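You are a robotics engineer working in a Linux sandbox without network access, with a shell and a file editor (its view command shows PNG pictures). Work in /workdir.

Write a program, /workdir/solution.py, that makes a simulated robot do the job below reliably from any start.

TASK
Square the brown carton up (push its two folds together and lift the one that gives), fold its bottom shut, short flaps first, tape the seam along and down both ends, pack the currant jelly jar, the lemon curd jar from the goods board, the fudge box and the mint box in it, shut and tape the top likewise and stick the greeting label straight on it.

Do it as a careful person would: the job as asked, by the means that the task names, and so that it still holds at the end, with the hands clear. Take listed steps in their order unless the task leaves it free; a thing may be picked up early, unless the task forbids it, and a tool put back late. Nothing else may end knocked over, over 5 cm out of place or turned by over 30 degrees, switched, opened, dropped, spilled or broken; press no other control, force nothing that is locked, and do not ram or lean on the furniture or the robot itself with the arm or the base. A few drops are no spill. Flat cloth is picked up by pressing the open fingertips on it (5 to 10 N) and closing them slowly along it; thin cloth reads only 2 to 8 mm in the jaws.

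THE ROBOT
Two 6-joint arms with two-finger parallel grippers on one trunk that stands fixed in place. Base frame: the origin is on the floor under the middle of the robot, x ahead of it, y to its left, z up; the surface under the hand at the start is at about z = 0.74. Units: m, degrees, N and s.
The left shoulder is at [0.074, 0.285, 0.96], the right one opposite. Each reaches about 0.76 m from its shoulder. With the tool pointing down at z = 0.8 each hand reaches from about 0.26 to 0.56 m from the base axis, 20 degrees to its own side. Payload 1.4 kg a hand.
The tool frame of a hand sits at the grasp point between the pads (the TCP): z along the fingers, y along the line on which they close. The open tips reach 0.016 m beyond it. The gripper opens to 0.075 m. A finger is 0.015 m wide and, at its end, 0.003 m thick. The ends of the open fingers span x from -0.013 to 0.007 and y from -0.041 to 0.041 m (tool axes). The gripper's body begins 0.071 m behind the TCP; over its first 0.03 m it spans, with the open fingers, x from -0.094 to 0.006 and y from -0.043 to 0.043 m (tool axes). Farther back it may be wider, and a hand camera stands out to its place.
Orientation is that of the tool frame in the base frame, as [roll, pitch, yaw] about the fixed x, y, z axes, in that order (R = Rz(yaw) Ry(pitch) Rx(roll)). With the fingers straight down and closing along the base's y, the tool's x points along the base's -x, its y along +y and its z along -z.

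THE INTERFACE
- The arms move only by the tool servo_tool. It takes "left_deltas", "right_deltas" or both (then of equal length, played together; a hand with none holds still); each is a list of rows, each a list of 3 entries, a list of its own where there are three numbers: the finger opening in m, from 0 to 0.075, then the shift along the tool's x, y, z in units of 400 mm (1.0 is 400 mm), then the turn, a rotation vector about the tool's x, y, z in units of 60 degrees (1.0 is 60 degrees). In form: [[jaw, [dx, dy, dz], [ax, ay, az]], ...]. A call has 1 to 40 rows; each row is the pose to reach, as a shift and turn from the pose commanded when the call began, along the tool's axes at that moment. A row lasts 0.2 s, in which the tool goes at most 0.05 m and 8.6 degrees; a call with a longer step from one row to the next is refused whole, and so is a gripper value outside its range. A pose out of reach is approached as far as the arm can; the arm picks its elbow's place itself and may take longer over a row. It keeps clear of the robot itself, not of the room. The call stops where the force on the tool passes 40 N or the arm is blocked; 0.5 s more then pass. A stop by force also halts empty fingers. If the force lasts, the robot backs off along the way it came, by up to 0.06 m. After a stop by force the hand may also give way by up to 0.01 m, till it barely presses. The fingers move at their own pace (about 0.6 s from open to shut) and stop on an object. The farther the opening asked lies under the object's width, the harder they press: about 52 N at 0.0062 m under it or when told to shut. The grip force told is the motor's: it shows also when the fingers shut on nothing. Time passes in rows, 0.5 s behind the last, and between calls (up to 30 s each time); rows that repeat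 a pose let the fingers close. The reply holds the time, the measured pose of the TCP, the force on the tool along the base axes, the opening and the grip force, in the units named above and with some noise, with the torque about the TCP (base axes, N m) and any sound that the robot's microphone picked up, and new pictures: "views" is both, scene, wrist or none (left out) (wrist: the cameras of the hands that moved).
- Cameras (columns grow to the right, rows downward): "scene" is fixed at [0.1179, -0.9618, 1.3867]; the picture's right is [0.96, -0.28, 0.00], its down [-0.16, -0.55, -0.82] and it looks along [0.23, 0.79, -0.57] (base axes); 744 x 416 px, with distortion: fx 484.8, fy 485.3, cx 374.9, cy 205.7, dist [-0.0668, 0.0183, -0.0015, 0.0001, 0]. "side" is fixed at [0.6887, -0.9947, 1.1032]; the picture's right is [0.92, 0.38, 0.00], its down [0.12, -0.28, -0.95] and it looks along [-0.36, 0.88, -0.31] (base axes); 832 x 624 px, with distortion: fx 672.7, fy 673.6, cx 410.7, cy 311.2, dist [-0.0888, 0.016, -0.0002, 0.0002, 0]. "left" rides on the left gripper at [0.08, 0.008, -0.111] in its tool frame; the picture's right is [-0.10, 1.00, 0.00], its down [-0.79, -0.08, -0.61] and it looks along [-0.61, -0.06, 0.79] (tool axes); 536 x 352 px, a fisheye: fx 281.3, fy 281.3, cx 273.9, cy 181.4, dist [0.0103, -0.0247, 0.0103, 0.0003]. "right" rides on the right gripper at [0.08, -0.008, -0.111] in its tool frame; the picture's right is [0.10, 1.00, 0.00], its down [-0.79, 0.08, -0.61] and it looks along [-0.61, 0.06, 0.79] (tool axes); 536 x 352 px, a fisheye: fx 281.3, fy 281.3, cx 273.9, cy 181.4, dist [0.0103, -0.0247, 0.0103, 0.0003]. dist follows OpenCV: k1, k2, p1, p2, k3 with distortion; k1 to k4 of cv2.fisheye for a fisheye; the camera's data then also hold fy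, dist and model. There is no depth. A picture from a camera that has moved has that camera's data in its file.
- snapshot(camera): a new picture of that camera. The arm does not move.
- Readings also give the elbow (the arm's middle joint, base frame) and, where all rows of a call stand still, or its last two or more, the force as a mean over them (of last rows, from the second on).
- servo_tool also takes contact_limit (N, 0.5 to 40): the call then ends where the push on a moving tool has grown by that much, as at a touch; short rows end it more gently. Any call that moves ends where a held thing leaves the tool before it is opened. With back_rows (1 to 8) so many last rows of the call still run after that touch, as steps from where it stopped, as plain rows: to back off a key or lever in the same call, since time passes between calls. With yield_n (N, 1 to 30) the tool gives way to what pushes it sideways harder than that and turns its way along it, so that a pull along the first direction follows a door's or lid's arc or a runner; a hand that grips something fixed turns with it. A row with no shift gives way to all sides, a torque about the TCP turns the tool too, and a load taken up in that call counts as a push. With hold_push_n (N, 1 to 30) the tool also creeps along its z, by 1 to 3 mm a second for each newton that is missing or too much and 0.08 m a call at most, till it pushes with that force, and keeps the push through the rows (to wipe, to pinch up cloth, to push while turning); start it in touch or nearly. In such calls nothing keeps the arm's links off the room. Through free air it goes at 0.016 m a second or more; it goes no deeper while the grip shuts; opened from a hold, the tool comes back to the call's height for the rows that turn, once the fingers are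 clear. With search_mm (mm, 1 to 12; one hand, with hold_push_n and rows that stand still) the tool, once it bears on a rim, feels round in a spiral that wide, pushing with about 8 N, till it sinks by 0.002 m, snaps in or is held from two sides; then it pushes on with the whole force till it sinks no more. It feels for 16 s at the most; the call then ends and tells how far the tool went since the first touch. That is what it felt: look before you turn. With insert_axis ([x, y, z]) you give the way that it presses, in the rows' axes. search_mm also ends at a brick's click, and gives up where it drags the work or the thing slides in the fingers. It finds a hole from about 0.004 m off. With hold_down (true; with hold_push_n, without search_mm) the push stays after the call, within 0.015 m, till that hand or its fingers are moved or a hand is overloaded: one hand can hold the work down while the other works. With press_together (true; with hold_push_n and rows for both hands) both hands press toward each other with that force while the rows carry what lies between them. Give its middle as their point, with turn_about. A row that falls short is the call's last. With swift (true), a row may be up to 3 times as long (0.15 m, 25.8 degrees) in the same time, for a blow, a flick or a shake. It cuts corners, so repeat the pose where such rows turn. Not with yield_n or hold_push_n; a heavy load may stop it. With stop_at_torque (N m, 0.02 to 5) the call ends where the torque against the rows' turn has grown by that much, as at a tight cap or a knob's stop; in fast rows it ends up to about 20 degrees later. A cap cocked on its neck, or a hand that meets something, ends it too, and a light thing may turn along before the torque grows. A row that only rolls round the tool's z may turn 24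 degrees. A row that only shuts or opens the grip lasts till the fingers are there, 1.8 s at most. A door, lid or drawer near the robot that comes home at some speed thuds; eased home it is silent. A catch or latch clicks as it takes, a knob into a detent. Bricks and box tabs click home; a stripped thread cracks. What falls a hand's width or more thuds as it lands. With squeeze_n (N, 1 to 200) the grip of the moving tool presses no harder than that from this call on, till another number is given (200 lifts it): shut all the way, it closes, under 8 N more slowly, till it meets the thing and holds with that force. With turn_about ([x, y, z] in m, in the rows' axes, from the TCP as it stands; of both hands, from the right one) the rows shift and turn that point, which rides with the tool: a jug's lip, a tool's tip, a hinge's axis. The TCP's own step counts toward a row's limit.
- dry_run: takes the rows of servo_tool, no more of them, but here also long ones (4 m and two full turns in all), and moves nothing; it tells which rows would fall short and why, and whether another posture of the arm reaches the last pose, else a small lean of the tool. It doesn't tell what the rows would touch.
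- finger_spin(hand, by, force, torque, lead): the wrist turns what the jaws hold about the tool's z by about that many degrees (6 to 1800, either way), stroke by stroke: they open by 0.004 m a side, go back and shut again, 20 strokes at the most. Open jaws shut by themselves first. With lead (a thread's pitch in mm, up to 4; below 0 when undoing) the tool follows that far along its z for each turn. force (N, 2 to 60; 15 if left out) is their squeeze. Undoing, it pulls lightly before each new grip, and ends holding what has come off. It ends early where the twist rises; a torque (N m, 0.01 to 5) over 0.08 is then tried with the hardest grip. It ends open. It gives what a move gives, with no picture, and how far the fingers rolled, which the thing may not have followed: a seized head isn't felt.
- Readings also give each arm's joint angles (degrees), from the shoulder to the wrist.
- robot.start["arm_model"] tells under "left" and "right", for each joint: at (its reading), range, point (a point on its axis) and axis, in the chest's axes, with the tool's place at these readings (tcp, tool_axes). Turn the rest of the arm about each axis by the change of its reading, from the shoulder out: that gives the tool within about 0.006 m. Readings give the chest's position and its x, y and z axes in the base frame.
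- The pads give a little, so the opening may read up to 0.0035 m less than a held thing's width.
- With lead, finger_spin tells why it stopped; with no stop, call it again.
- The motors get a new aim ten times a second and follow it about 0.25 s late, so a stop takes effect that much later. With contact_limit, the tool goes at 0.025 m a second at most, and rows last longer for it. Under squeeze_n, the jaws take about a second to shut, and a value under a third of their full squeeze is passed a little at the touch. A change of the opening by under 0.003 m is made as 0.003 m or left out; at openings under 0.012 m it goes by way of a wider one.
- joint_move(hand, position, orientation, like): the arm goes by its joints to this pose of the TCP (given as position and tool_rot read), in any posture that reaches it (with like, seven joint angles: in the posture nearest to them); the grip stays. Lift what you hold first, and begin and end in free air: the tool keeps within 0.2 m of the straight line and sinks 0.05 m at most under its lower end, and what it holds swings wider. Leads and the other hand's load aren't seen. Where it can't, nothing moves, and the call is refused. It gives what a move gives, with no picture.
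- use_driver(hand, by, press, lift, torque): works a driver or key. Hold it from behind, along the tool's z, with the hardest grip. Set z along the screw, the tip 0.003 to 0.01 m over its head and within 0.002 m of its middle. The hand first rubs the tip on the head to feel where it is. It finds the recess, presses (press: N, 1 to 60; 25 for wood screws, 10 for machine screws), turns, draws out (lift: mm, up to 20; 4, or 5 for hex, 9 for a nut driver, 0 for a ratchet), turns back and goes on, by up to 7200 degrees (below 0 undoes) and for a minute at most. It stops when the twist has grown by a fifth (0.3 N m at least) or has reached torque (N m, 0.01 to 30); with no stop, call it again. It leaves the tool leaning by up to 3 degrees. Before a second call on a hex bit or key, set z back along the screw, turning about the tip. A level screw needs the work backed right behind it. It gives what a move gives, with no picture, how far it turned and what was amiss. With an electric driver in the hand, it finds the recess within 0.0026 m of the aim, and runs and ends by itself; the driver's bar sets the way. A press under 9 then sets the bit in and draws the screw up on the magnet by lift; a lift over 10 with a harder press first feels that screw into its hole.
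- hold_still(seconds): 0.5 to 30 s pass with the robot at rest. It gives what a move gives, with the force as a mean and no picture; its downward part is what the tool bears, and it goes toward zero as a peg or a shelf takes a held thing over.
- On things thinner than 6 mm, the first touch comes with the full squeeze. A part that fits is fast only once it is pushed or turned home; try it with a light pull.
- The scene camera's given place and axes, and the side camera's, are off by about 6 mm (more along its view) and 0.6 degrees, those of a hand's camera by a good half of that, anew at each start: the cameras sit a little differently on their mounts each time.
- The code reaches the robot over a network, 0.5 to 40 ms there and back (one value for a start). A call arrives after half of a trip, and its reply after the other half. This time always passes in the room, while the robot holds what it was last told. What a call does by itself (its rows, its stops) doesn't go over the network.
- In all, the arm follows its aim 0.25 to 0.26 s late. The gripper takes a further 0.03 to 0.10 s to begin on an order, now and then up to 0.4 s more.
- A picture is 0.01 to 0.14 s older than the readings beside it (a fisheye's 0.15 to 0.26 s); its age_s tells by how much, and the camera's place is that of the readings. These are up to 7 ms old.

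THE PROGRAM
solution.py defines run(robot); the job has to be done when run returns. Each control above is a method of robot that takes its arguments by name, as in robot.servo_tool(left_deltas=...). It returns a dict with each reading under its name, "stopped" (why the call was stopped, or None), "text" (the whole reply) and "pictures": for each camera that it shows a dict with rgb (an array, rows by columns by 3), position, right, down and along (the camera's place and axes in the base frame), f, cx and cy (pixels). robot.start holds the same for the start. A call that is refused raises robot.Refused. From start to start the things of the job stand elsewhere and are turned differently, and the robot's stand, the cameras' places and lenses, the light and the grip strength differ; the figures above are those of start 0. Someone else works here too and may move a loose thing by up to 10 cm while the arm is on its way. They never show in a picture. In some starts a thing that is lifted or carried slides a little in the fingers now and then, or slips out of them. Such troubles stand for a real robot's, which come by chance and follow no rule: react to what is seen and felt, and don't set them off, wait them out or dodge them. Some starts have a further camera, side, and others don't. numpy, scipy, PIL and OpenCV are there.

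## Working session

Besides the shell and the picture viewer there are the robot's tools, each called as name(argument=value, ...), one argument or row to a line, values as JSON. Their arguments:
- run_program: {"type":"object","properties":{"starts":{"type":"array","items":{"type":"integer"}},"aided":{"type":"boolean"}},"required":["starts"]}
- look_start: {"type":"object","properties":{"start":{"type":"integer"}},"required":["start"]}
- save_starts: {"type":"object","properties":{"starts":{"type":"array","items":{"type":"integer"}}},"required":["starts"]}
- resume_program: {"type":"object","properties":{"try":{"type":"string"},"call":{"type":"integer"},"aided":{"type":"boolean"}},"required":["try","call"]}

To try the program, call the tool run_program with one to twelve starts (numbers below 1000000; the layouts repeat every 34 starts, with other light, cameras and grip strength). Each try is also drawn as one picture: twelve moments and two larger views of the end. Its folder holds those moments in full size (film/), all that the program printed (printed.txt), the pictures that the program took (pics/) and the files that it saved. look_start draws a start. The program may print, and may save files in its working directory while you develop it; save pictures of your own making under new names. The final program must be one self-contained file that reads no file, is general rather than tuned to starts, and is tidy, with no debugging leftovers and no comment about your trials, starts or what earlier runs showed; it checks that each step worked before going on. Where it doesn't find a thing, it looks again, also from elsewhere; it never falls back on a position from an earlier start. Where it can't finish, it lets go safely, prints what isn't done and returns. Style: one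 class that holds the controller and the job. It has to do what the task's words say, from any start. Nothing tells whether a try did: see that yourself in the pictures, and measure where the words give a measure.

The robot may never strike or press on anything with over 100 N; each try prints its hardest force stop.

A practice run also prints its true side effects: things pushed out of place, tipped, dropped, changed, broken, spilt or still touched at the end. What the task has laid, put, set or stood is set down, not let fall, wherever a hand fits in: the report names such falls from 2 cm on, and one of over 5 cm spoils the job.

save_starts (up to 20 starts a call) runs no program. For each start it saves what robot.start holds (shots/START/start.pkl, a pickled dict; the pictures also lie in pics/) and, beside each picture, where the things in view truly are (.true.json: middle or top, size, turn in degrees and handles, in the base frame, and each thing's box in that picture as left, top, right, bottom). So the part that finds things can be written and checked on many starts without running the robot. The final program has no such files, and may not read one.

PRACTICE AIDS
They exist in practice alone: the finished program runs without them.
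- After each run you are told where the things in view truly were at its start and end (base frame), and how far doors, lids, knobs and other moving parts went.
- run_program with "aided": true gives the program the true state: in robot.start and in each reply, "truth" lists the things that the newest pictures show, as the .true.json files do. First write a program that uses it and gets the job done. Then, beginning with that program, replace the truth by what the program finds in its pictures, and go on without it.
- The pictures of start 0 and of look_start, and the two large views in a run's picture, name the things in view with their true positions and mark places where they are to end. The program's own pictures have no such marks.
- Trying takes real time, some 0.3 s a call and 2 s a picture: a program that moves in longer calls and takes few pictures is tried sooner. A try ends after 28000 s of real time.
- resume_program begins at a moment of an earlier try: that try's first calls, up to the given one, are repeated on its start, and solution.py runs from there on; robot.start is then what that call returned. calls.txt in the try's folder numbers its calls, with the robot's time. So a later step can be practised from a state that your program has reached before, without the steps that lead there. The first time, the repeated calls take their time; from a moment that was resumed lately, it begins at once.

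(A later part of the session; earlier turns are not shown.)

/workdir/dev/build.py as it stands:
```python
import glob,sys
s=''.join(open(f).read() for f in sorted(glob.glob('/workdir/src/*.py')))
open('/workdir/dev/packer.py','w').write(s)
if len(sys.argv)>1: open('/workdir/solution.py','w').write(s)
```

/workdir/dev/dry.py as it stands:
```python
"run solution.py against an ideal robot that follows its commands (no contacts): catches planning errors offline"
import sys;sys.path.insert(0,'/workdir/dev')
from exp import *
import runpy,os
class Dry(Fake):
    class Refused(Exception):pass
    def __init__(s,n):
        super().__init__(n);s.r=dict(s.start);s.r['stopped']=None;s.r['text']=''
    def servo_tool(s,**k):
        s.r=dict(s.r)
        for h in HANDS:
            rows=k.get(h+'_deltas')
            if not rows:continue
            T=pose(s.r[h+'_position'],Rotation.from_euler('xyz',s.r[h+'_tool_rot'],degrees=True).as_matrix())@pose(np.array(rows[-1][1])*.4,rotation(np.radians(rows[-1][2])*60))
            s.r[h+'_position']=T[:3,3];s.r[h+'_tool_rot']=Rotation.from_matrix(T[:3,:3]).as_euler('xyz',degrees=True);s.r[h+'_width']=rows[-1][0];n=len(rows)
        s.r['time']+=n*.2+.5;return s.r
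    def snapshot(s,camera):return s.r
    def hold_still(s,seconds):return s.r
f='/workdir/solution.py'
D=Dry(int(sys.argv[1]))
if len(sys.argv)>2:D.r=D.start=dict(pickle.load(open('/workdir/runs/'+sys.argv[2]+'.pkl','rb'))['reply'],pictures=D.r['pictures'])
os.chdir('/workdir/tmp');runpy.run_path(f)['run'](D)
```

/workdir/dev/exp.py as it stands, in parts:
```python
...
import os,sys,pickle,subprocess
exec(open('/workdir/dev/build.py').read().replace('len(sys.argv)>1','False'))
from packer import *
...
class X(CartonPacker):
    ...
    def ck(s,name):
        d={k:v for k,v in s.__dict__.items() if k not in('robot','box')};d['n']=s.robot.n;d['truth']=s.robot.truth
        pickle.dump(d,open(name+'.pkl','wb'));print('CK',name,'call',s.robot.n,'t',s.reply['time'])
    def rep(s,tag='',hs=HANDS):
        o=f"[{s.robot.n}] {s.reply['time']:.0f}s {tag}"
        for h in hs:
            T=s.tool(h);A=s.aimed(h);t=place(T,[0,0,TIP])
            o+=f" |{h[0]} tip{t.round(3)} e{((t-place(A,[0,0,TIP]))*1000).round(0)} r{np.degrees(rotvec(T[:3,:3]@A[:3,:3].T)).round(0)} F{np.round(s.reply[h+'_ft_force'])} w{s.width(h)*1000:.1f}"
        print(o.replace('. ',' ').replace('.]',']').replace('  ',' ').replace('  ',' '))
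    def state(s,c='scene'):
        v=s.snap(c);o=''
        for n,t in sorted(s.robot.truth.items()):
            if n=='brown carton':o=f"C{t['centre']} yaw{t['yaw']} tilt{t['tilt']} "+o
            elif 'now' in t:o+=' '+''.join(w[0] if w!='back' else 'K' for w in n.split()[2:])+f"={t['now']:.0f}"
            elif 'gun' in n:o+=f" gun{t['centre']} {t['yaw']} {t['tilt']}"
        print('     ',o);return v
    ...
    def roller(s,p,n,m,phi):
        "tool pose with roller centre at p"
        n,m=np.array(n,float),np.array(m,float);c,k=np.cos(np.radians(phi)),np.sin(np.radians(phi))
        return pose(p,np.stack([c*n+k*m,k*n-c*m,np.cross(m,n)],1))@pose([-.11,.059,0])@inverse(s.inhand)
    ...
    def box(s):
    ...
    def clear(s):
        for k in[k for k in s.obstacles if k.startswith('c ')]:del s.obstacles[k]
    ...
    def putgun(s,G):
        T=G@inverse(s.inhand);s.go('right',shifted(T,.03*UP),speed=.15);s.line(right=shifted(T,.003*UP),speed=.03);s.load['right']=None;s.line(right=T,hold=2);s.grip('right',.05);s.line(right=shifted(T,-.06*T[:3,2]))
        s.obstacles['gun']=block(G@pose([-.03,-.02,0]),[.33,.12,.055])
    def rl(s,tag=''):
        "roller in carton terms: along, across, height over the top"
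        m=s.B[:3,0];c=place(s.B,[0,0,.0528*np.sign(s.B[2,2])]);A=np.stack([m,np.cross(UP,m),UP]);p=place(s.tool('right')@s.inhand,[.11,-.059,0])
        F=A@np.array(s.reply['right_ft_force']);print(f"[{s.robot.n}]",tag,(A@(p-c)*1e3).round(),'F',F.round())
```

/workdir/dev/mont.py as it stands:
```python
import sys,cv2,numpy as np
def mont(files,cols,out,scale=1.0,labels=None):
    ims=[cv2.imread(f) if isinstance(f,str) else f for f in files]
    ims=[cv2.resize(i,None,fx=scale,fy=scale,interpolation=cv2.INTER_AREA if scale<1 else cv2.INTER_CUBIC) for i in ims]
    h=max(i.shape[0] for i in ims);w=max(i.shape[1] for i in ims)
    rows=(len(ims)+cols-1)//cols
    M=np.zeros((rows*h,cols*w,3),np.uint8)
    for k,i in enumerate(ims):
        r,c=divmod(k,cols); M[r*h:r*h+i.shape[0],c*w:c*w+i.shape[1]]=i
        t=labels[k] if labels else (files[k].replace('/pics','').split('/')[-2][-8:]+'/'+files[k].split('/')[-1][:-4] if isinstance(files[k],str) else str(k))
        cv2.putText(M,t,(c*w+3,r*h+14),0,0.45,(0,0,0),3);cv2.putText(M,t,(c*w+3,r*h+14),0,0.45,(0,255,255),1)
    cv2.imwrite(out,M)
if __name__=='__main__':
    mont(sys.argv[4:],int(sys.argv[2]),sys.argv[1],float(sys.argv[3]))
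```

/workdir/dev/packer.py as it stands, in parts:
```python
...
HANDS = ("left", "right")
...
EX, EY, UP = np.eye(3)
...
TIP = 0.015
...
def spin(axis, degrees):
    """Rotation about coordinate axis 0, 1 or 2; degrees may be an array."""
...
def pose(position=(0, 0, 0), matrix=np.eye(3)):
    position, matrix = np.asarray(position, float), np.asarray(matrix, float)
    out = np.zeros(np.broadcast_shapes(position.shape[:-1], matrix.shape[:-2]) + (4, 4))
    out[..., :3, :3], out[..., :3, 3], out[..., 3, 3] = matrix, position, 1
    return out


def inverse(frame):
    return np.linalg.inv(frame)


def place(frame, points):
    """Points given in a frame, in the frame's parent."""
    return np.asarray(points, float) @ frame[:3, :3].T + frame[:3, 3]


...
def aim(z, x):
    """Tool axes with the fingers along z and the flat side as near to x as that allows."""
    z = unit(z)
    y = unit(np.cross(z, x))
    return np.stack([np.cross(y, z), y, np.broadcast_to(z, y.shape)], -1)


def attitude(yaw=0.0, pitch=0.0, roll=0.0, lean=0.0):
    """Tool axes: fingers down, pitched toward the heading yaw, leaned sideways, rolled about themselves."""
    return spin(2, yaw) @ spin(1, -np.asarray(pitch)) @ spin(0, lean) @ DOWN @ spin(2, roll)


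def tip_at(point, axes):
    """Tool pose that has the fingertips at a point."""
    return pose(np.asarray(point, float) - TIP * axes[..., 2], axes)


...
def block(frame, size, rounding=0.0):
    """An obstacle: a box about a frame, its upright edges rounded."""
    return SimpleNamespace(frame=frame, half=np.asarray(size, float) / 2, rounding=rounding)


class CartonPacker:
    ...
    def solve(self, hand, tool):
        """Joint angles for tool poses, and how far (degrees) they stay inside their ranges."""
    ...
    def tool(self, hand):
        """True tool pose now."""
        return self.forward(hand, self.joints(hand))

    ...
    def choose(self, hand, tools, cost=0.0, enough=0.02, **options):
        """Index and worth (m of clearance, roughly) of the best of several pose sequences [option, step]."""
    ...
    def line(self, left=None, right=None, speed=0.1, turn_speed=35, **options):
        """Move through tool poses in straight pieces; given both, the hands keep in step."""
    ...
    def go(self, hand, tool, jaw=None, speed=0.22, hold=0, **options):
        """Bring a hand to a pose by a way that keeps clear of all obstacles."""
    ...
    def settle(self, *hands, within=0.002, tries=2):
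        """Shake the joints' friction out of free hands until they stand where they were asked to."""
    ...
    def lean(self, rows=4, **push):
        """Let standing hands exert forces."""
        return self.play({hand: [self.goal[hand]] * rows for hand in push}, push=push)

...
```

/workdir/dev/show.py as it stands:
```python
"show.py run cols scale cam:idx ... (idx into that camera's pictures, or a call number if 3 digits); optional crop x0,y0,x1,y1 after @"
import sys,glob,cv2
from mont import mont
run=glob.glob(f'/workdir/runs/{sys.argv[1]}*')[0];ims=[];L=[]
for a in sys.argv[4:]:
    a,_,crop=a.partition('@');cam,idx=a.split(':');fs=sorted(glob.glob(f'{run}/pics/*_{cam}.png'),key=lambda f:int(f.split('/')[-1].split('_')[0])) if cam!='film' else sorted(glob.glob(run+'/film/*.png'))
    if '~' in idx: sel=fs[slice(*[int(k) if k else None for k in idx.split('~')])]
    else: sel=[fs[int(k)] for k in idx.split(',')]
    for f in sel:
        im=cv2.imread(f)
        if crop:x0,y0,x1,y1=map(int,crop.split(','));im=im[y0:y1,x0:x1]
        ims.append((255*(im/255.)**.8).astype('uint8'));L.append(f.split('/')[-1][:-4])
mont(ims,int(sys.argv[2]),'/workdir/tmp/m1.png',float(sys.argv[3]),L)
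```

```bash
cd /workdir
cat > solution.py <<'E'
import sys;sys.path.insert(0,'/workdir/dev')
from exp import *
def run(robot):
    b=X(robot,'052_start3/end');B=b.B;m=B[:3,0];c=place(B,[0,0,-.0528]);r=.013
    P=lambda x,h=0,phi=-50:b.roller(c+x*m+(r+h)*UP,-UP,m,phi)
    b.line(right=P(.115,.01),speed=.02,push={'right':0*UP});b.rl()
    for k in range(1,7):b.line(right=P(.115,.01+.012*k),speed=.03);b.rl()
    b.state('side');b.bearing['right']=TIP*UP
    b.putgun(pose([.42,-.55,.769],spin(2,45)));b.state('side');b.box();b.ck('taped')
E
python3 dev/dry.py 3 052_start3/end 2>&1 | grep -v "^ " | cut -c1-170|tail -1
```

```text
CK taped call 236 t 418.2999999999999
```

resume_program(
  try="052_start3",
  call=221,
  aided=true,
)

```text
start 3: the program ran to its end; ended at 420 s after 15 calls; force stops 0; side effects: none; picture: runs/053_start3/film.png
truly, at the start (base frame, m): brown carton middle [0.469, -0.156, 0.742], turned -86.0 degrees; currant jelly jar middle [0.5, 0.061, 0.784], turned 170.0 degrees; brown carton inside top [0.425, -0.159, 0.818], turned -86.0 degrees; lemon curd jar middle [0.411, 0.077, 0.784], turned 170.0 degrees; fudge box middle [0.516, 0.155, 0.769], turned 170.0 degrees; mint box middle [0.427, 0.17, 0.769], turned 170.0 degrees; greeting label middle [0.71, 0.081, 0.815], turned -79.0 degrees; brown carton left bottom flap middle [0.382, -0.132, 0.748], turned to 0.0 degrees (shut 90.0, open 0.0); brown carton front bottom flap middle [0.38, -0.162, 0.742], turned to 0.0 degrees (shut 90.0, open 0.0); brown carton left wall middle [0.467, -0.126, 0.748], turned to 2.0 degrees (shut 90.0, open 0.0); brown carton back bottom flap middle [0.391, -0.312, 0.751], turned to 0.0 degrees (shut 90.0, open 0.0); brown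 carton right bottom flap middle [0.397, -0.341, 0.744], turned to -0.0 degrees (shut 90.0, open 0.0); brown carton left top flap middle [0.552, -0.12, 0.748], turned to 0.0 degrees (shut 90.0, open 0.0); goods board middle [0.463, 0.115, 0.744], turned 170.0 degrees; brown carton back wall middle [0.479, -0.305, 0.751], turned to 178.0 degrees (shut 90.0, open 0.0); brown carton front top flap middle [0.558, -0.15, 0.742], turned to 0.0 degrees (shut 90.0, open 0.0)
truly, at the end (base frame, m): brown carton middle [0.512, -0.15, 0.866], turned 111.0 degrees; currant jelly jar middle [0.5, 0.061, 0.784], turned 170.0 degrees; brown carton inside top [0.44, -0.177, 0.911], turned 111.0 degrees; lemon curd jar middle [0.411, 0.077, 0.784], turned 170.0 degrees; fudge box middle [0.516, 0.155, 0.769], turned 170.0 degrees; mint box middle [0.427, 0.17, 0.769], turned 170.0 degrees; greeting label middle [0.71, 0.081, 0.815], turned -79.0 degrees; red tape gun middle [0.402, -0.578, 0.769], turned 44.0 degrees; goods board middle [0.463, 0.115, 0.744], turned 170.0 degrees; brown carton left wall middle [0.477, -0.275, 0.866], turned to 88.6 degrees (shut 90.0, open 0.0); brown carton left top flap middle [0.477, -0.275, 0.781], turned to 0.0 degrees (shut 90.0, open 0.0); brown carton left bottom flap middle [0.465, -0.239, 0.913], turned to 89.9 degrees (shut 90.0, open 0.0); brown carton back wall middle [0.367, -0.201, 0.866], turned to 91.4 degrees (shut 90.0, open 0.0); brown carton back top flap middle [0.367, -0.201, 0.778], turned to 0.4 degrees (shut 90.0, open 0.0)
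truly, parts that move: brown carton left bottom flap turns from 90 (shut) to 0 (open) degrees: 0 at the start, 0 to 90 on the way, 89.9 at the end; brown carton front bottom flap turns from 90 (shut) to 0 (open) degrees: 0 at the start, 0 to 90.3 on the way, 90.2 at the end; brown carton left wall turns from 90 (shut) to 0 (open) degrees: 2 at the start, 2 to 88.6 on the way, 88.6 at the end; brown carton back bottom flap turns from 90 (shut) to 0 (open) degrees: 0 at the start, 0 to 90.3 on the way, 90.2 at the end; brown carton right bottom flap turns from 90 (shut) to 0 (open) degrees: -0 at the start, -0 to 90 on the way, 89.9 at the end; brown carton left top flap turns from 90 (shut) to 0 (open) degrees: 0 at the start, 0 to 0 on the way, 0 at the end; brown carton back wall turns from 90 (shut) to 0 (open) degrees: 178 at the start, 91.4 to 178 on the way, 91.4 at the end; brown carton front top flap turns from 90 (shut) to 0 (open) degrees: 0 at the start, 0 to 1.6 on the way, 1.5 at the end
[222]  [114.   2.  24.] F [-4.  3. -4.]
[223]  [115.   2.  35.] F [ 0. -1. -4.]
[224]  [114.   2.  46.] F [-0. -1. -6.]
[225]  [114.   2.  58.] F [-0. -1. -6.]
[226]  [115.   2.  71.] F [-1.  0. -7.]
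[227]  [114.   2.  83.] F [-3.  3. -8.]
[228]  [114.   1.  95.] F [-1.  0. -7.]
      C[0.512, -0.15, 0.866] yaw111.0 tilt90  Kbf=90 Kw=91 fbf=90 lbf=90 rbf=90 rtf=-0 rw=89 gun[0.37, 0.003, 1.147] -69.0 91
   [230] None ['heard: snap']
      C[0.512, -0.15, 0.866] yaw111.0 tilt90  Ktf=0 Kw=91 lbf=90 ltf=0 lw=89 gun[0.402, -0.578, 0.769] 44.0 0
box [ 0.44  -0.176  0.866] x [-0.35  0.94  0.  ] z [-0. -0. -1.] shear 1.4 res 0.0008
CK taped call 236 t 420.2
```

```bash
cd /workdir
cat >> dev/exp.py <<'E'
    def pinchplan(s,hand,pts,n,other=False):
        "constant orientation that presses along n at all points"
        g=np.array(np.meshgrid(np.arange(-180,180,10),np.arange(30,75,7.5),np.arange(-180,180,15),indexing='ij')).reshape(3,-1);R=attitude(*g);R=R[R[...,2]@n>.45]
        T=np.stack([tip_at(p,R) for p in pts],1);wall=block(pose(np.mean(pts,0)+.1*n,aim(UP,n)),[.2,.4,.45])
        i,v=s.choose(hand,T,.01*(1-R[...,2]@n),enough=.012,jaw=0,skip=14,other=other,extra=[wall]);print('pinch',hand,round(v,4),'x',R[i][:,0].round(2),'z',R[i][:,2].round(2),s.solve(hand,T[i])[1].round())
        return R[i]
E
cat > solution.py <<'E'
import sys;sys.path.insert(0,'/workdir/dev')
from exp import *
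def run(robot):
    b=X(robot,'053_start3/taped');B=b.B;m=B[:3,0];far=B[:3,1]
    c=place(B,[0,-.02,.036]);zs=[0,.06,-.01];keep=dict(b.obstacles);b.clear()
    RR=b.pinchplan('right',[c-.108*m+z*UP for z in zs],m);RL=b.pinchplan('left',[c+.108*m+z*UP for z in zs],-m);b.obstacles=keep
    def T(p,gap=0):return dict(left=tip_at(p+(.110+gap)*m,RL),right=tip_at(p-(.110+gap)*m,RR))
    for h in HANDS:b.go(h,T(c,.02)[h],0)
    b.settle(*HANDS);b.line(**T(c),speed=.02);b.lean(left=-5*m,right=5*m);b.rep('pinch');b.state('side');b.ck('pinch')
    for z in(.015,.03,.045,.06):
        b.line(**T(c+z*UP),speed=.02,push=dict(left=-5*m+.8*UP,right=5*m+.8*UP));b.rep(z);b.state('side');b.box()
    b.ck('up')
E
python3 dev/dry.py 3 053_start3/taped 2>&1 | grep -v "^ " | cut -c1-170|grep -v "^\[\|^box"
```

```text
pinch right 0.012 x [0.57 0.34 0.75] z [ 0.15  0.85 -0.5 ] [18. 18. 18.]
pinch left 0.012 x [-0.37  0.26 -0.89] z [ 0.32 -0.87 -0.38] [49. 50. 47.]
CK pinch call 243 t 434.5999999999999
CK up call 251 t 439.79999999999995
```

resume_program(
  try="053_start3",
  call=236,
  aided=true,
)

```text
start 3: the program ran to its end; ended at 440 s after 14 calls; force stops 0; side effects: none; picture: runs/054_start3/film.png
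truly, at the start (base frame, m): brown carton middle [0.469, -0.156, 0.742], turned -86.0 degrees; currant jelly jar middle [0.5, 0.061, 0.784], turned 170.0 degrees; brown carton inside top [0.425, -0.159, 0.818], turned -86.0 degrees; lemon curd jar middle [0.411, 0.077, 0.784], turned 170.0 degrees; fudge box middle [0.516, 0.155, 0.769], turned 170.0 degrees; mint box middle [0.427, 0.17, 0.769], turned 170.0 degrees; greeting label middle [0.71, 0.081, 0.815], turned -79.0 degrees; brown carton left bottom flap middle [0.382, -0.132, 0.748], turned to 0.0 degrees (shut 90.0, open 0.0); brown carton front bottom flap middle [0.38, -0.162, 0.742], turned to 0.0 degrees (shut 90.0, open 0.0); brown carton left wall middle [0.467, -0.126, 0.748], turned to 2.0 degrees (shut 90.0, open 0.0); brown carton back bottom flap middle [0.391, -0.312, 0.751], turned to 0.0 degrees (shut 90.0, open 0.0); brown carton right bottom flap middle [0.397, -0.341, 0.744], turned to -0.0 degrees (shut 90.0, open 0.0); brown carton left top flap middle [0.552, -0.12, 0.748], turned to 0.0 degrees (shut 90.0, open 0.0); goods board middle [0.463, 0.115, 0.744], turned 170.0 degrees; brown carton back wall middle [0.479, -0.305, 0.751], turned to 178.0 degrees (shut 90.0, open 0.0); brown carton front top flap middle [0.558, -0.15, 0.742], turned to 0.0 degrees (shut 90.0, open 0.0)
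truly, at the end (base frame, m): brown carton middle [0.54, -0.145, 0.792], turned 105.0 degrees; currant jelly jar middle [0.5, 0.061, 0.784], turned 170.0 degrees; brown carton inside top [0.614, -0.126, 0.748], turned 105.0 degrees; lemon curd jar middle [0.411, 0.077, 0.784], turned 170.0 degrees; fudge box middle [0.516, 0.155, 0.769], turned 170.0 degrees; mint box middle [0.427, 0.17, 0.769], turned 170.0 degrees; greeting label middle [0.71, 0.081, 0.815], turned -79.0 degrees; brown carton front top flap middle [0.541, -0.145, 0.881], turned to 1.1 degrees (shut 90.0, open 0.0); brown carton left top flap middle [0.642, -0.226, 0.877], turned to 1.5 degrees (shut 90.0, open 0.0); brown carton right top flap middle [0.586, -0.021, 0.877], turned to 0.2 degrees (shut 90.0, open 0.0); brown carton left wall middle [0.642, -0.227, 0.792], turned to 88.6 degrees (shut 90.0, open 0.0); brown carton right wall middle [0.586, -0.021, 0.792], turned to 88.6 degrees (shut 90.0, open 0.0); brown carton front bottom flap middle [0.577, -0.136, 0.742], turned to 90.2 degrees (shut 90.0, open 0.0); brown carton left bottom flap middle [0.631, -0.19, 0.745], turned to 89.9 degrees (shut 90.0, open 0.0); brown carton right bottom flap middle [0.597, -0.057, 0.745], turned to 89.9 degrees (shut 90.0, open 0.0); goods board middle [0.463, 0.115, 0.744], turned 170.0 degrees
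truly, parts that move: brown carton left bottom flap turns from 90 (shut) to 0 (open) degrees: 0 at the start, 0 to 89.9 on the way, 89.9 at the end; brown carton front bottom flap turns from 90 (shut) to 0 (open) degrees: 0 at the start, 0 to 90.2 on the way, 90.2 at the end; brown carton left wall turns from 90 (shut) to 0 (open) degrees: 2 at the start, 2 to 88.6 on the way, 88.6 at the end; brown carton back bottom flap turns from 90 (shut) to 0 (open) degrees: 0 at the start, 0 to 90.2 on the way, 90.2 at the end; brown carton right bottom flap turns from 90 (shut) to 0 (open) degrees: -0 at the start, -0 to 89.9 on the way, 89.9 at the end; brown carton left top flap turns from 90 (shut) to 0 (open) degrees: 0 at the start, 0 to 1.5 on the way, 1.5 at the end; brown carton back wall turns from 90 (shut) to 0 (open) degrees: 178 at the start, 91.4 to 178 on the way, 91.4 at the end; brown carton front top flap turns from 90 (shut) to 0 (open) degrees: 0 at the start, 0 to 1.5 on the way, 1.1 at the end
pinch right 0.012 x [0.57 0.34 0.75] z [ 0.15  0.85 -0.5 ] [18. 18. 18.]
pinch left 0.012 x [-0.37  0.26 -0.89] z [ 0.32 -0.87 -0.38] [49. 50. 47.]
[241] 434s pinch |l tip[ 0.383 -0.079 0.831] e[1 1 0] r[-0 0 0] F[-3 7 2] w0.0 |r tip[ 0.46 -0.287 0.828] e[-0 -2 -3] r[-0 0 -0] F[ 2 -5 -0] w0.0
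      C[0.512, -0.15, 0.867] yaw111.0 tilt90  Kbf=90 Ktf=0 Kw=91 lbf=90 ltf=0 lw=89 rbf=90 rtf=-0 rw=89
CK pinch call 242 t 434.0
[243] 435s 0.015 |l tip[ 0.384 -0.08 0.849] e[ 3 -0 3] r[-1 -0 1] F[-3 7 -3] w0.0 |r tip[ 0.461 -0.288 0.842] e[ 1 -3 -3] r[-0 -0 -1] F[ 4 -6 -3] w0.0
      C[0.517, -0.149, 0.865] yaw111.0 tilt80  Kbf=90 Ktf=0 Kw=91 lbf=90 ltf=0 lw=89 rbf=90 rtf=-0 rw=89
box [ 0.446 -0.175  0.878] x [-0.37  0.93 -0.01] z [-0.16 -0.07 -0.98] shear 1.4 res 0.001
[245] 437s 0.03 |l tip[ 0.385 -0.081 0.864] e[ 3 -1 4] r[-1 -1 1] F[-4 6 -2] w0.0 |r tip[ 0.46 -0.289 0.857] e[ 1 -3 -3] r[-0 0 -1] F[ 2 -6 -2] w0.0
      C[0.518, -0.15, 0.855] yaw111.0 tilt65  Kbf=90 Ktf=0 Kw=91 lbf=90 ltf=0 lw=89 rbf=90 rtf=-0 rw=89
box [ 0.453 -0.174  0.887] x [-0.36  0.93  0.  ] z [-0.39 -0.15 -0.91] shear 1.4 res 0.0009
[247] 438s 0.045 |l tip[ 0.386 -0.081 0.88 ] e[ 4 -2 5] r[-1 -1 0] F[-0 5 -3] w0.0 |r tip[ 0.462 -0.289 0.874] e[ 3 -3 -1] r[-0 0 -1] F[ 2 -5 0] w0.0
      C[0.336, -0.217, 0.899] yaw109.0 tilt124  Kbf=90 Ktf=0 Kw=91 lbf=90 ltf=0 lw=89 rbf=90 rtf=-0 rw=89
box [ 0.396 -0.196  0.856] x [-0.32  0.95 -0.04] z [0.52 0.21 0.83] shear 1.4 res 0.001
[249] 440s 0.06 |l tip[ 0.393 -0.095 0.921] e[ 11 -15 31] r[-5 -5 -1] F[ 1 -0 -2] w0.0 |r tip[ 0.451 -0.273 0.891] e[-9 12 0] r[2 3 1] F[-0 -0 -2] w0.0
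      C[0.54, -0.145, 0.792] yaw105.0 tilt90  fbf=90 ftf=1 lbf=90 ltf=2 lw=89 rbf=90 rtf=0 rw=89
box [ 0.614 -0.124  0.792] x [-0.26  0.97  0.  ] z [0. 0. 1.] shear 1.4 res 0.0008
CK up call 250 t 439.7
```

```bash
cd /workdir/dev; rm -f ../tmp/m1.png; python3 show.py 054 3 0.9 side:-5~@60,100,620,470
```

```text
(no output)
```

View /workdir/tmp/m1.png

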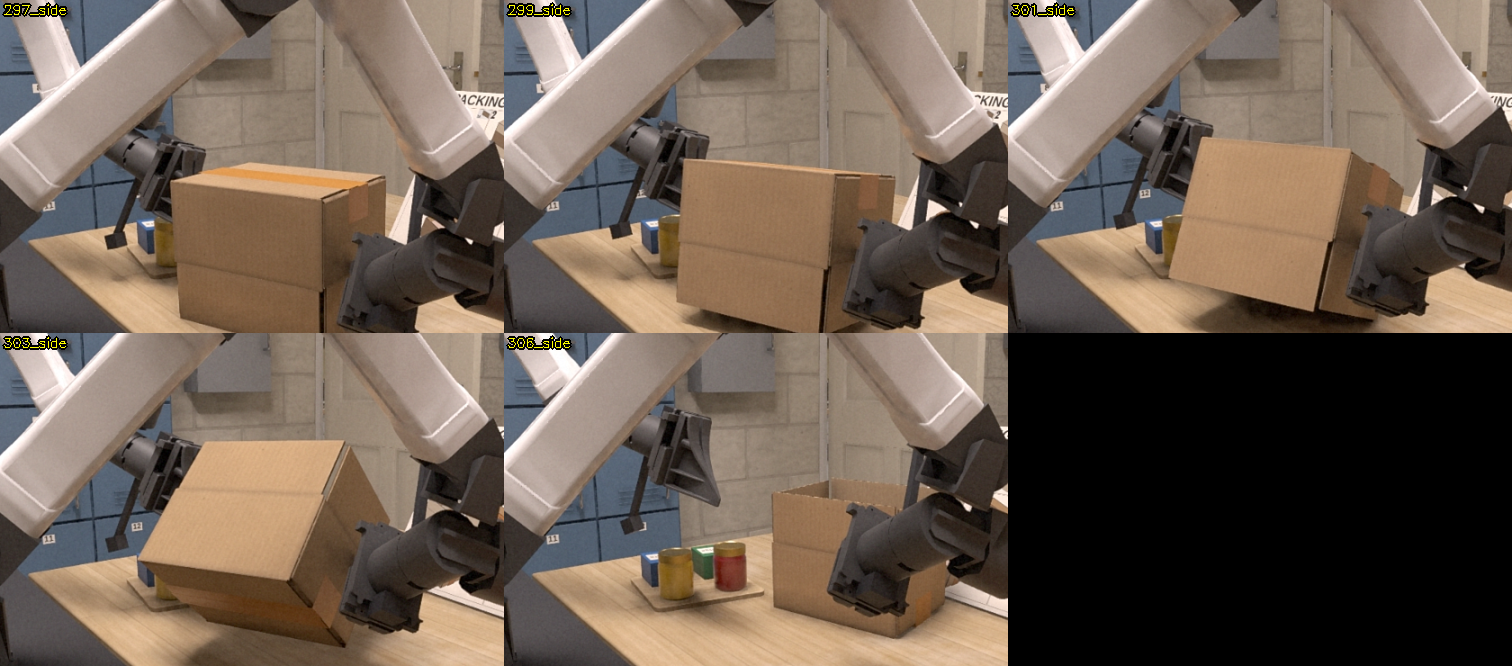

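```bash
cd /workdir
cat > solution.py <<'E'
import sys;sys.path.insert(0,'/workdir/dev')
from exp import *
def run(robot):
    b=X(robot,'053_start3/taped');B=b.B;m=B[:3,0];far=B[:3,1]
    c=place(B,[0,-.006,.024]);zs=[0,.06,-.02];keep=dict(b.obstacles);b.clear()
    RR=b.pinchplan('right',[c-.108*m+z*UP for z in zs],m);RL=b.pinchplan('left',[c+.108*m+z*UP for z in zs],-m);b.obstacles=keep
    def T(p,gap=0):return dict(left=tip_at(p+(.110+gap)*m,RL),right=tip_at(p-(.110+gap)*m,RR))
    def hinge():
        b.state('side');b.box();print('   hinge',[(place(inverse(b.B)@b.tool(h),[0,0,TIP])*1e3).round() for h in HANDS],'theta',np.degrees(np.arctan2(-b.B[:3,2]@far,-b.B[2,2])).round(),b.reply['time'])
    for h in HANDS:b.go(h,T(c,.02)[h],0)
    b.settle(*HANDS);b.line(**T(c),speed=.02);b.lean(left=-7*m,right=7*m);b.rep('pinch');hinge();b.ck('pinch')
    b.line(**T(c+.055*UP),speed=.08,push=dict(left=-7*m+.8*UP,right=7*m+.8*UP));hinge()
    for k in(.5,.5,.5,.5,1,2,4):b.reply=b.robot.hold_still(seconds=k);hinge()
    b.ck('up')
E
python3 dev/dry.py 3 053_start3/taped 2>&1 | grep -v "^ " | cut -c1-170|grep -v "^\[\|^box"
```

```text
pinch right 0.0066 x [0.13 0.36 0.92] z [ 0.32  0.87 -0.38] [11. 11. 11.]
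pinch left 0.012 x [ 0.94  0.34 -0.  ] z [ 0.32 -0.87 -0.38] [20. 19. 20.]
CK pinch call 243 t 440.59999999999997
CK up call 259 t 441.9
```

resume_program(
  try="053_start3",
  call=236,
  aided=true,
)

```text
start 3: the program ran to its end; ended at 455 s after 22 calls; force stops 0; side effects: visit carton right is still touched; visit carton left is still touched; picture: runs/055_start3/film.png
truly, at the start (base frame, m): brown carton middle [0.469, -0.156, 0.742], turned -86.0 degrees; currant jelly jar middle [0.5, 0.061, 0.784], turned 170.0 degrees; brown carton inside top [0.425, -0.159, 0.818], turned -86.0 degrees; lemon curd jar middle [0.411, 0.077, 0.784], turned 170.0 degrees; fudge box middle [0.516, 0.155, 0.769], turned 170.0 degrees; mint box middle [0.427, 0.17, 0.769], turned 170.0 degrees; greeting label middle [0.71, 0.081, 0.815], turned -79.0 degrees; brown carton left bottom flap middle [0.382, -0.132, 0.748], turned to 0.0 degrees (shut 90.0, open 0.0); brown carton front bottom flap middle [0.38, -0.162, 0.742], turned to 0.0 degrees (shut 90.0, open 0.0); brown carton left wall middle [0.467, -0.126, 0.748], turned to 2.0 degrees (shut 90.0, open 0.0); brown carton back bottom flap middle [0.391, -0.312, 0.751], turned to 0.0 degrees (shut 90.0, open 0.0); brown carton right bottom flap middle [0.397, -0.341, 0.744], turned to -0.0 degrees (shut 90.0, open 0.0); brown carton left top flap middle [0.552, -0.12, 0.748], turned to 0.0 degrees (shut 90.0, open 0.0); goods board middle [0.463, 0.115, 0.744], turned 170.0 degrees; brown carton back wall middle [0.479, -0.305, 0.751], turned to 178.0 degrees (shut 90.0, open 0.0); brown carton front top flap middle [0.558, -0.15, 0.742], turned to 0.0 degrees (shut 90.0, open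 0.0)
truly, at the end (base frame, m): brown carton middle [0.513, -0.151, 0.921], turned 111.0 degrees; currant jelly jar middle [0.5, 0.061, 0.784], turned 170.0 degrees; brown carton inside top [0.442, -0.178, 0.967], turned 111.0 degrees; lemon curd jar middle [0.411, 0.077, 0.784], turned 170.0 degrees; fudge box middle [0.516, 0.155, 0.769], turned 170.0 degrees; mint box middle [0.427, 0.17, 0.769], turned 170.0 degrees; greeting label middle [0.71, 0.081, 0.815], turned -79.0 degrees; brown carton right wall middle [0.402, -0.078, 0.921], turned to 88.6 degrees (shut 90.0, open 0.0); brown carton left wall middle [0.48, -0.277, 0.924], turned to 88.6 degrees (shut 90.0, open 0.0); brown carton left top flap middle [0.478, -0.279, 0.839], turned to 0.0 degrees (shut 90.0, open 0.0); brown carton right bottom flap middle [0.416, -0.113, 0.969], turned to 89.8 degrees (shut 90.0, open 0.0); brown carton right top flap middle [0.4, -0.08, 0.836], turned to -0.0 degrees (shut 90.0, open 0.0); brown carton left bottom flap middle [0.467, -0.24, 0.97], turned to 89.8 degrees (shut 90.0, open 0.0); brown carton back bottom flap middle [0.405, -0.189, 0.974], turned to 90.1 degrees (shut 90.0, open 0.0); brown carton back wall middle [0.369, -0.204, 0.924], turned to 91.4 degrees (shut 90.0, open 0.0); brown carton front bottom flap middle [0.478, -0.164, 0.972], turned to 90.1 degrees (shut 90.0, open 0.0)
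truly, parts that move: brown carton left bottom flap turns from 90 (shut) to 0 (open) degrees: 0 at the start, 0 to 89.9 on the way, 89.8 at the end; brown carton front bottom flap turns from 90 (shut) to 0 (open) degrees: 0 at the start, 0 to 90.2 on the way, 90.1 at the end; brown carton left wall turns from 90 (shut) to 0 (open) degrees: 2 at the start, 2 to 88.6 on the way, 88.6 at the end; brown carton back bottom flap turns from 90 (shut) to 0 (open) degrees: 0 at the start, 0 to 90.2 on the way, 90.1 at the end; brown carton right bottom flap turns from 90 (shut) to 0 (open) degrees: -0 at the start, -0 to 89.9 on the way, 89.8 at the end; brown carton left top flap turns from 90 (shut) to 0 (open) degrees: 0 at the start, 0 to 0 on the way, 0 at the end; brown carton back wall turns from 90 (shut) to 0 (open) degrees: 178 at the start, 91.4 to 178 on the way, 91.4 at the end; brown carton front top flap turns from 90 (shut) to 0 (open) degrees: 0 at the start, 0 to 1.5 on the way, 1.5 at the end
lw=89 rbf=90 rtf=-0 rw=89
box [ 0.438 -0.175  0.867] x [-0.36  0.93 -0.01] z [ 0.   -0.01 -1.  ] shear 1.4 res 0.0011
   hinge [array([109.,  -7.,  25.]), array([-111.,   -8.,   28.])] theta -0.0 440.3
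CK pinch call 242 t 440.3
      C[0.512, -0.15, 0.922] yaw111.0 tilt90  Kbf=90 Kw=91 fbf=90 lbf=90 ltf=0 lw=89 rbf=90 rtf=-0 rw=89
box [ 0.44  -0.177  0.921] x [-0.37  0.93 -0.01] z [ 0.01 -0.01 -1.  ] shear 1.4 res 0.0008
   hinge [array([109.,  -5.,  13.]), array([-111.,   -8.,   28.])] theta -0.0 441.7
      C[0.512, -0.151, 0.922] yaw111.0 tilt90  Kbf=90 Kw=91 fbf=90 lbf=90 ltf=0 lw=89 rbf=90 rtf=-0 rw=89
box [ 0.44  -0.177  0.921] x [-0.37  0.93 -0.02] z [ 0.01 -0.01 -1.  ] shear 1.4 res 0.001
   hinge [array([109.,  -5.,  12.]), array([-110.,   -8.,   28.])] theta -0.0 442.8
      C[0.512, -0.151, 0.922] yaw111.0 tilt90  Kbf=90 Kw=91 fbf=90 lbf=90 ltf=0 lw=89 rbf=90 rtf=-0 rw=89
box [ 0.44  -0.177  0.922] x [-0.37  0.93 -0.02] z [ 0.   -0.01 -1.  ] shear 1.4 res 0.0011
   hinge [array([109.,  -5.,  12.]), array([-110.,   -8.,   28.])] theta -0.0 443.9
      C[0.512, -0.151, 0.922] yaw111.0 tilt90  Kbf=90 Kw=91 fbf=90 lbf=90 ltf=0 lw=89 rbf=90 rtf=-0 rw=89
box [ 0.44  -0.177  0.922] x [-0.37  0.93 -0.01] z [ 0.   -0.01 -1.  ] shear 1.4 res 0.0011
   hinge [array([109.,  -5.,  12.]), array([-110.,   -8.,   28.])] theta -0.0 445.0
      C[0.512, -0.151, 0.922] yaw111.0 tilt90  Kbf=90 Kw=91 fbf=90 lbf=90 ltf=0 lw=89 rbf=90 rtf=-0 rw=89
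box [ 0.44  -0.177  0.922] x [-0.37  0.93 -0.01] z [ 0.   -0.02 -1.  ] shear 1.4 res 0.0011
   hinge [array([109.,  -5.,  12.]), array([-110.,   -8.,   28.])] theta 0.0 446.1
      C[0.512, -0.151, 0.921] yaw111.0 tilt90  Kbf=90 Kw=91 fbf=90 lbf=90 ltf=0 lw=89 rbf=90 rtf=-0 rw=89
box [ 0.44  -0.177  0.922] x [-0.37  0.93 -0.01] z [-0.   -0.02 -1.  ] shear 1.4 res 0.0009
   hinge [array([109.,  -5.,  12.]), array([-110.,   -8.,   28.])] theta 0.0 447.7
      C[0.512, -0.151, 0.921] yaw111.0 tilt89  Kbf=90 Kw=91 fbf=90 lbf=90 ltf=0 lw=89 rbf=90 rtf=-0 rw=89
box [ 0.44  -0.177  0.922] x [-0.37  0.93 -0.01] z [-0.01 -0.02 -1.  ] shear 1.4 res 0.001
   hinge [array([109.,  -5.,  12.]), array([-111.,   -8.,   28.])] theta 1.0 450.3
      C[0.513, -0.151, 0.921] yaw111.0 tilt89  Kbf=90 Kw=91 fbf=90 lbf=90 ltf=0 lw=89 rbf=90 rtf=-0 rw=89
box [ 0.441 -0.178  0.922] x [-0.37  0.93 -0.01] z [-0.02 -0.02 -1.  ] shear 1.4 res 0.0009
   hinge [array([109.,  -5.,  12.]), array([-111.,   -7.,   28.])] theta 1.0 454.9
CK up call 258 t 454.9
```

```bash
cd /workdir/dev; rm -f ../tmp/m1.png; python3 show.py 055 2 1.4 side:-9,-8@80,80,620,470; head -8 ../runs/055*/printed.txt | cut -c1-200
```

```text
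pinch right 0.0066 x [0.13 0.36 0.92] z [ 0.32  0.87 -0.38] [11. 11. 11.]
pinch left 0.012 x [ 0.94  0.34 -0.  ] z [ 0.32 -0.87 -0.38] [20. 19. 20.]
[241] 440s pinch |l tip[ 0.393 -0.076 0.842] e[-2 -1 -1] r[-0 0 -0] F[-6 9 0] w0.0 |r tip[ 0.472 -0.281 0.84 ] e[-1 -0 -2] r[-0 1 -0] F[ 3 -7 0] w0.0
      C[0.511, -0.148, 0.867] yaw111.0 tilt90  Kbf=90 Kw=91 fbf=90 lbf=90 ltf=0 lw=89 rbf=90 rtf=-0 rw=89
box [ 0.438 -0.175  0.867] x [-0.36  0.93 -0.01] z [ 0.   -0.01 -1.  ] shear 1.4 res 0.0011
   hinge [array([109.,  -7.,  25.]), array([-111.,   -8.,   28.])] theta -0.0 440.3
CK pinch call 242 t 440.3
      C[0.512, -0.15, 0.922] yaw111.0 tilt90  Kbf=90 Kw=91 fbf=90 lbf=90 ltf=0 lw=89 rbf=90 rtf=-0 rw=89
```

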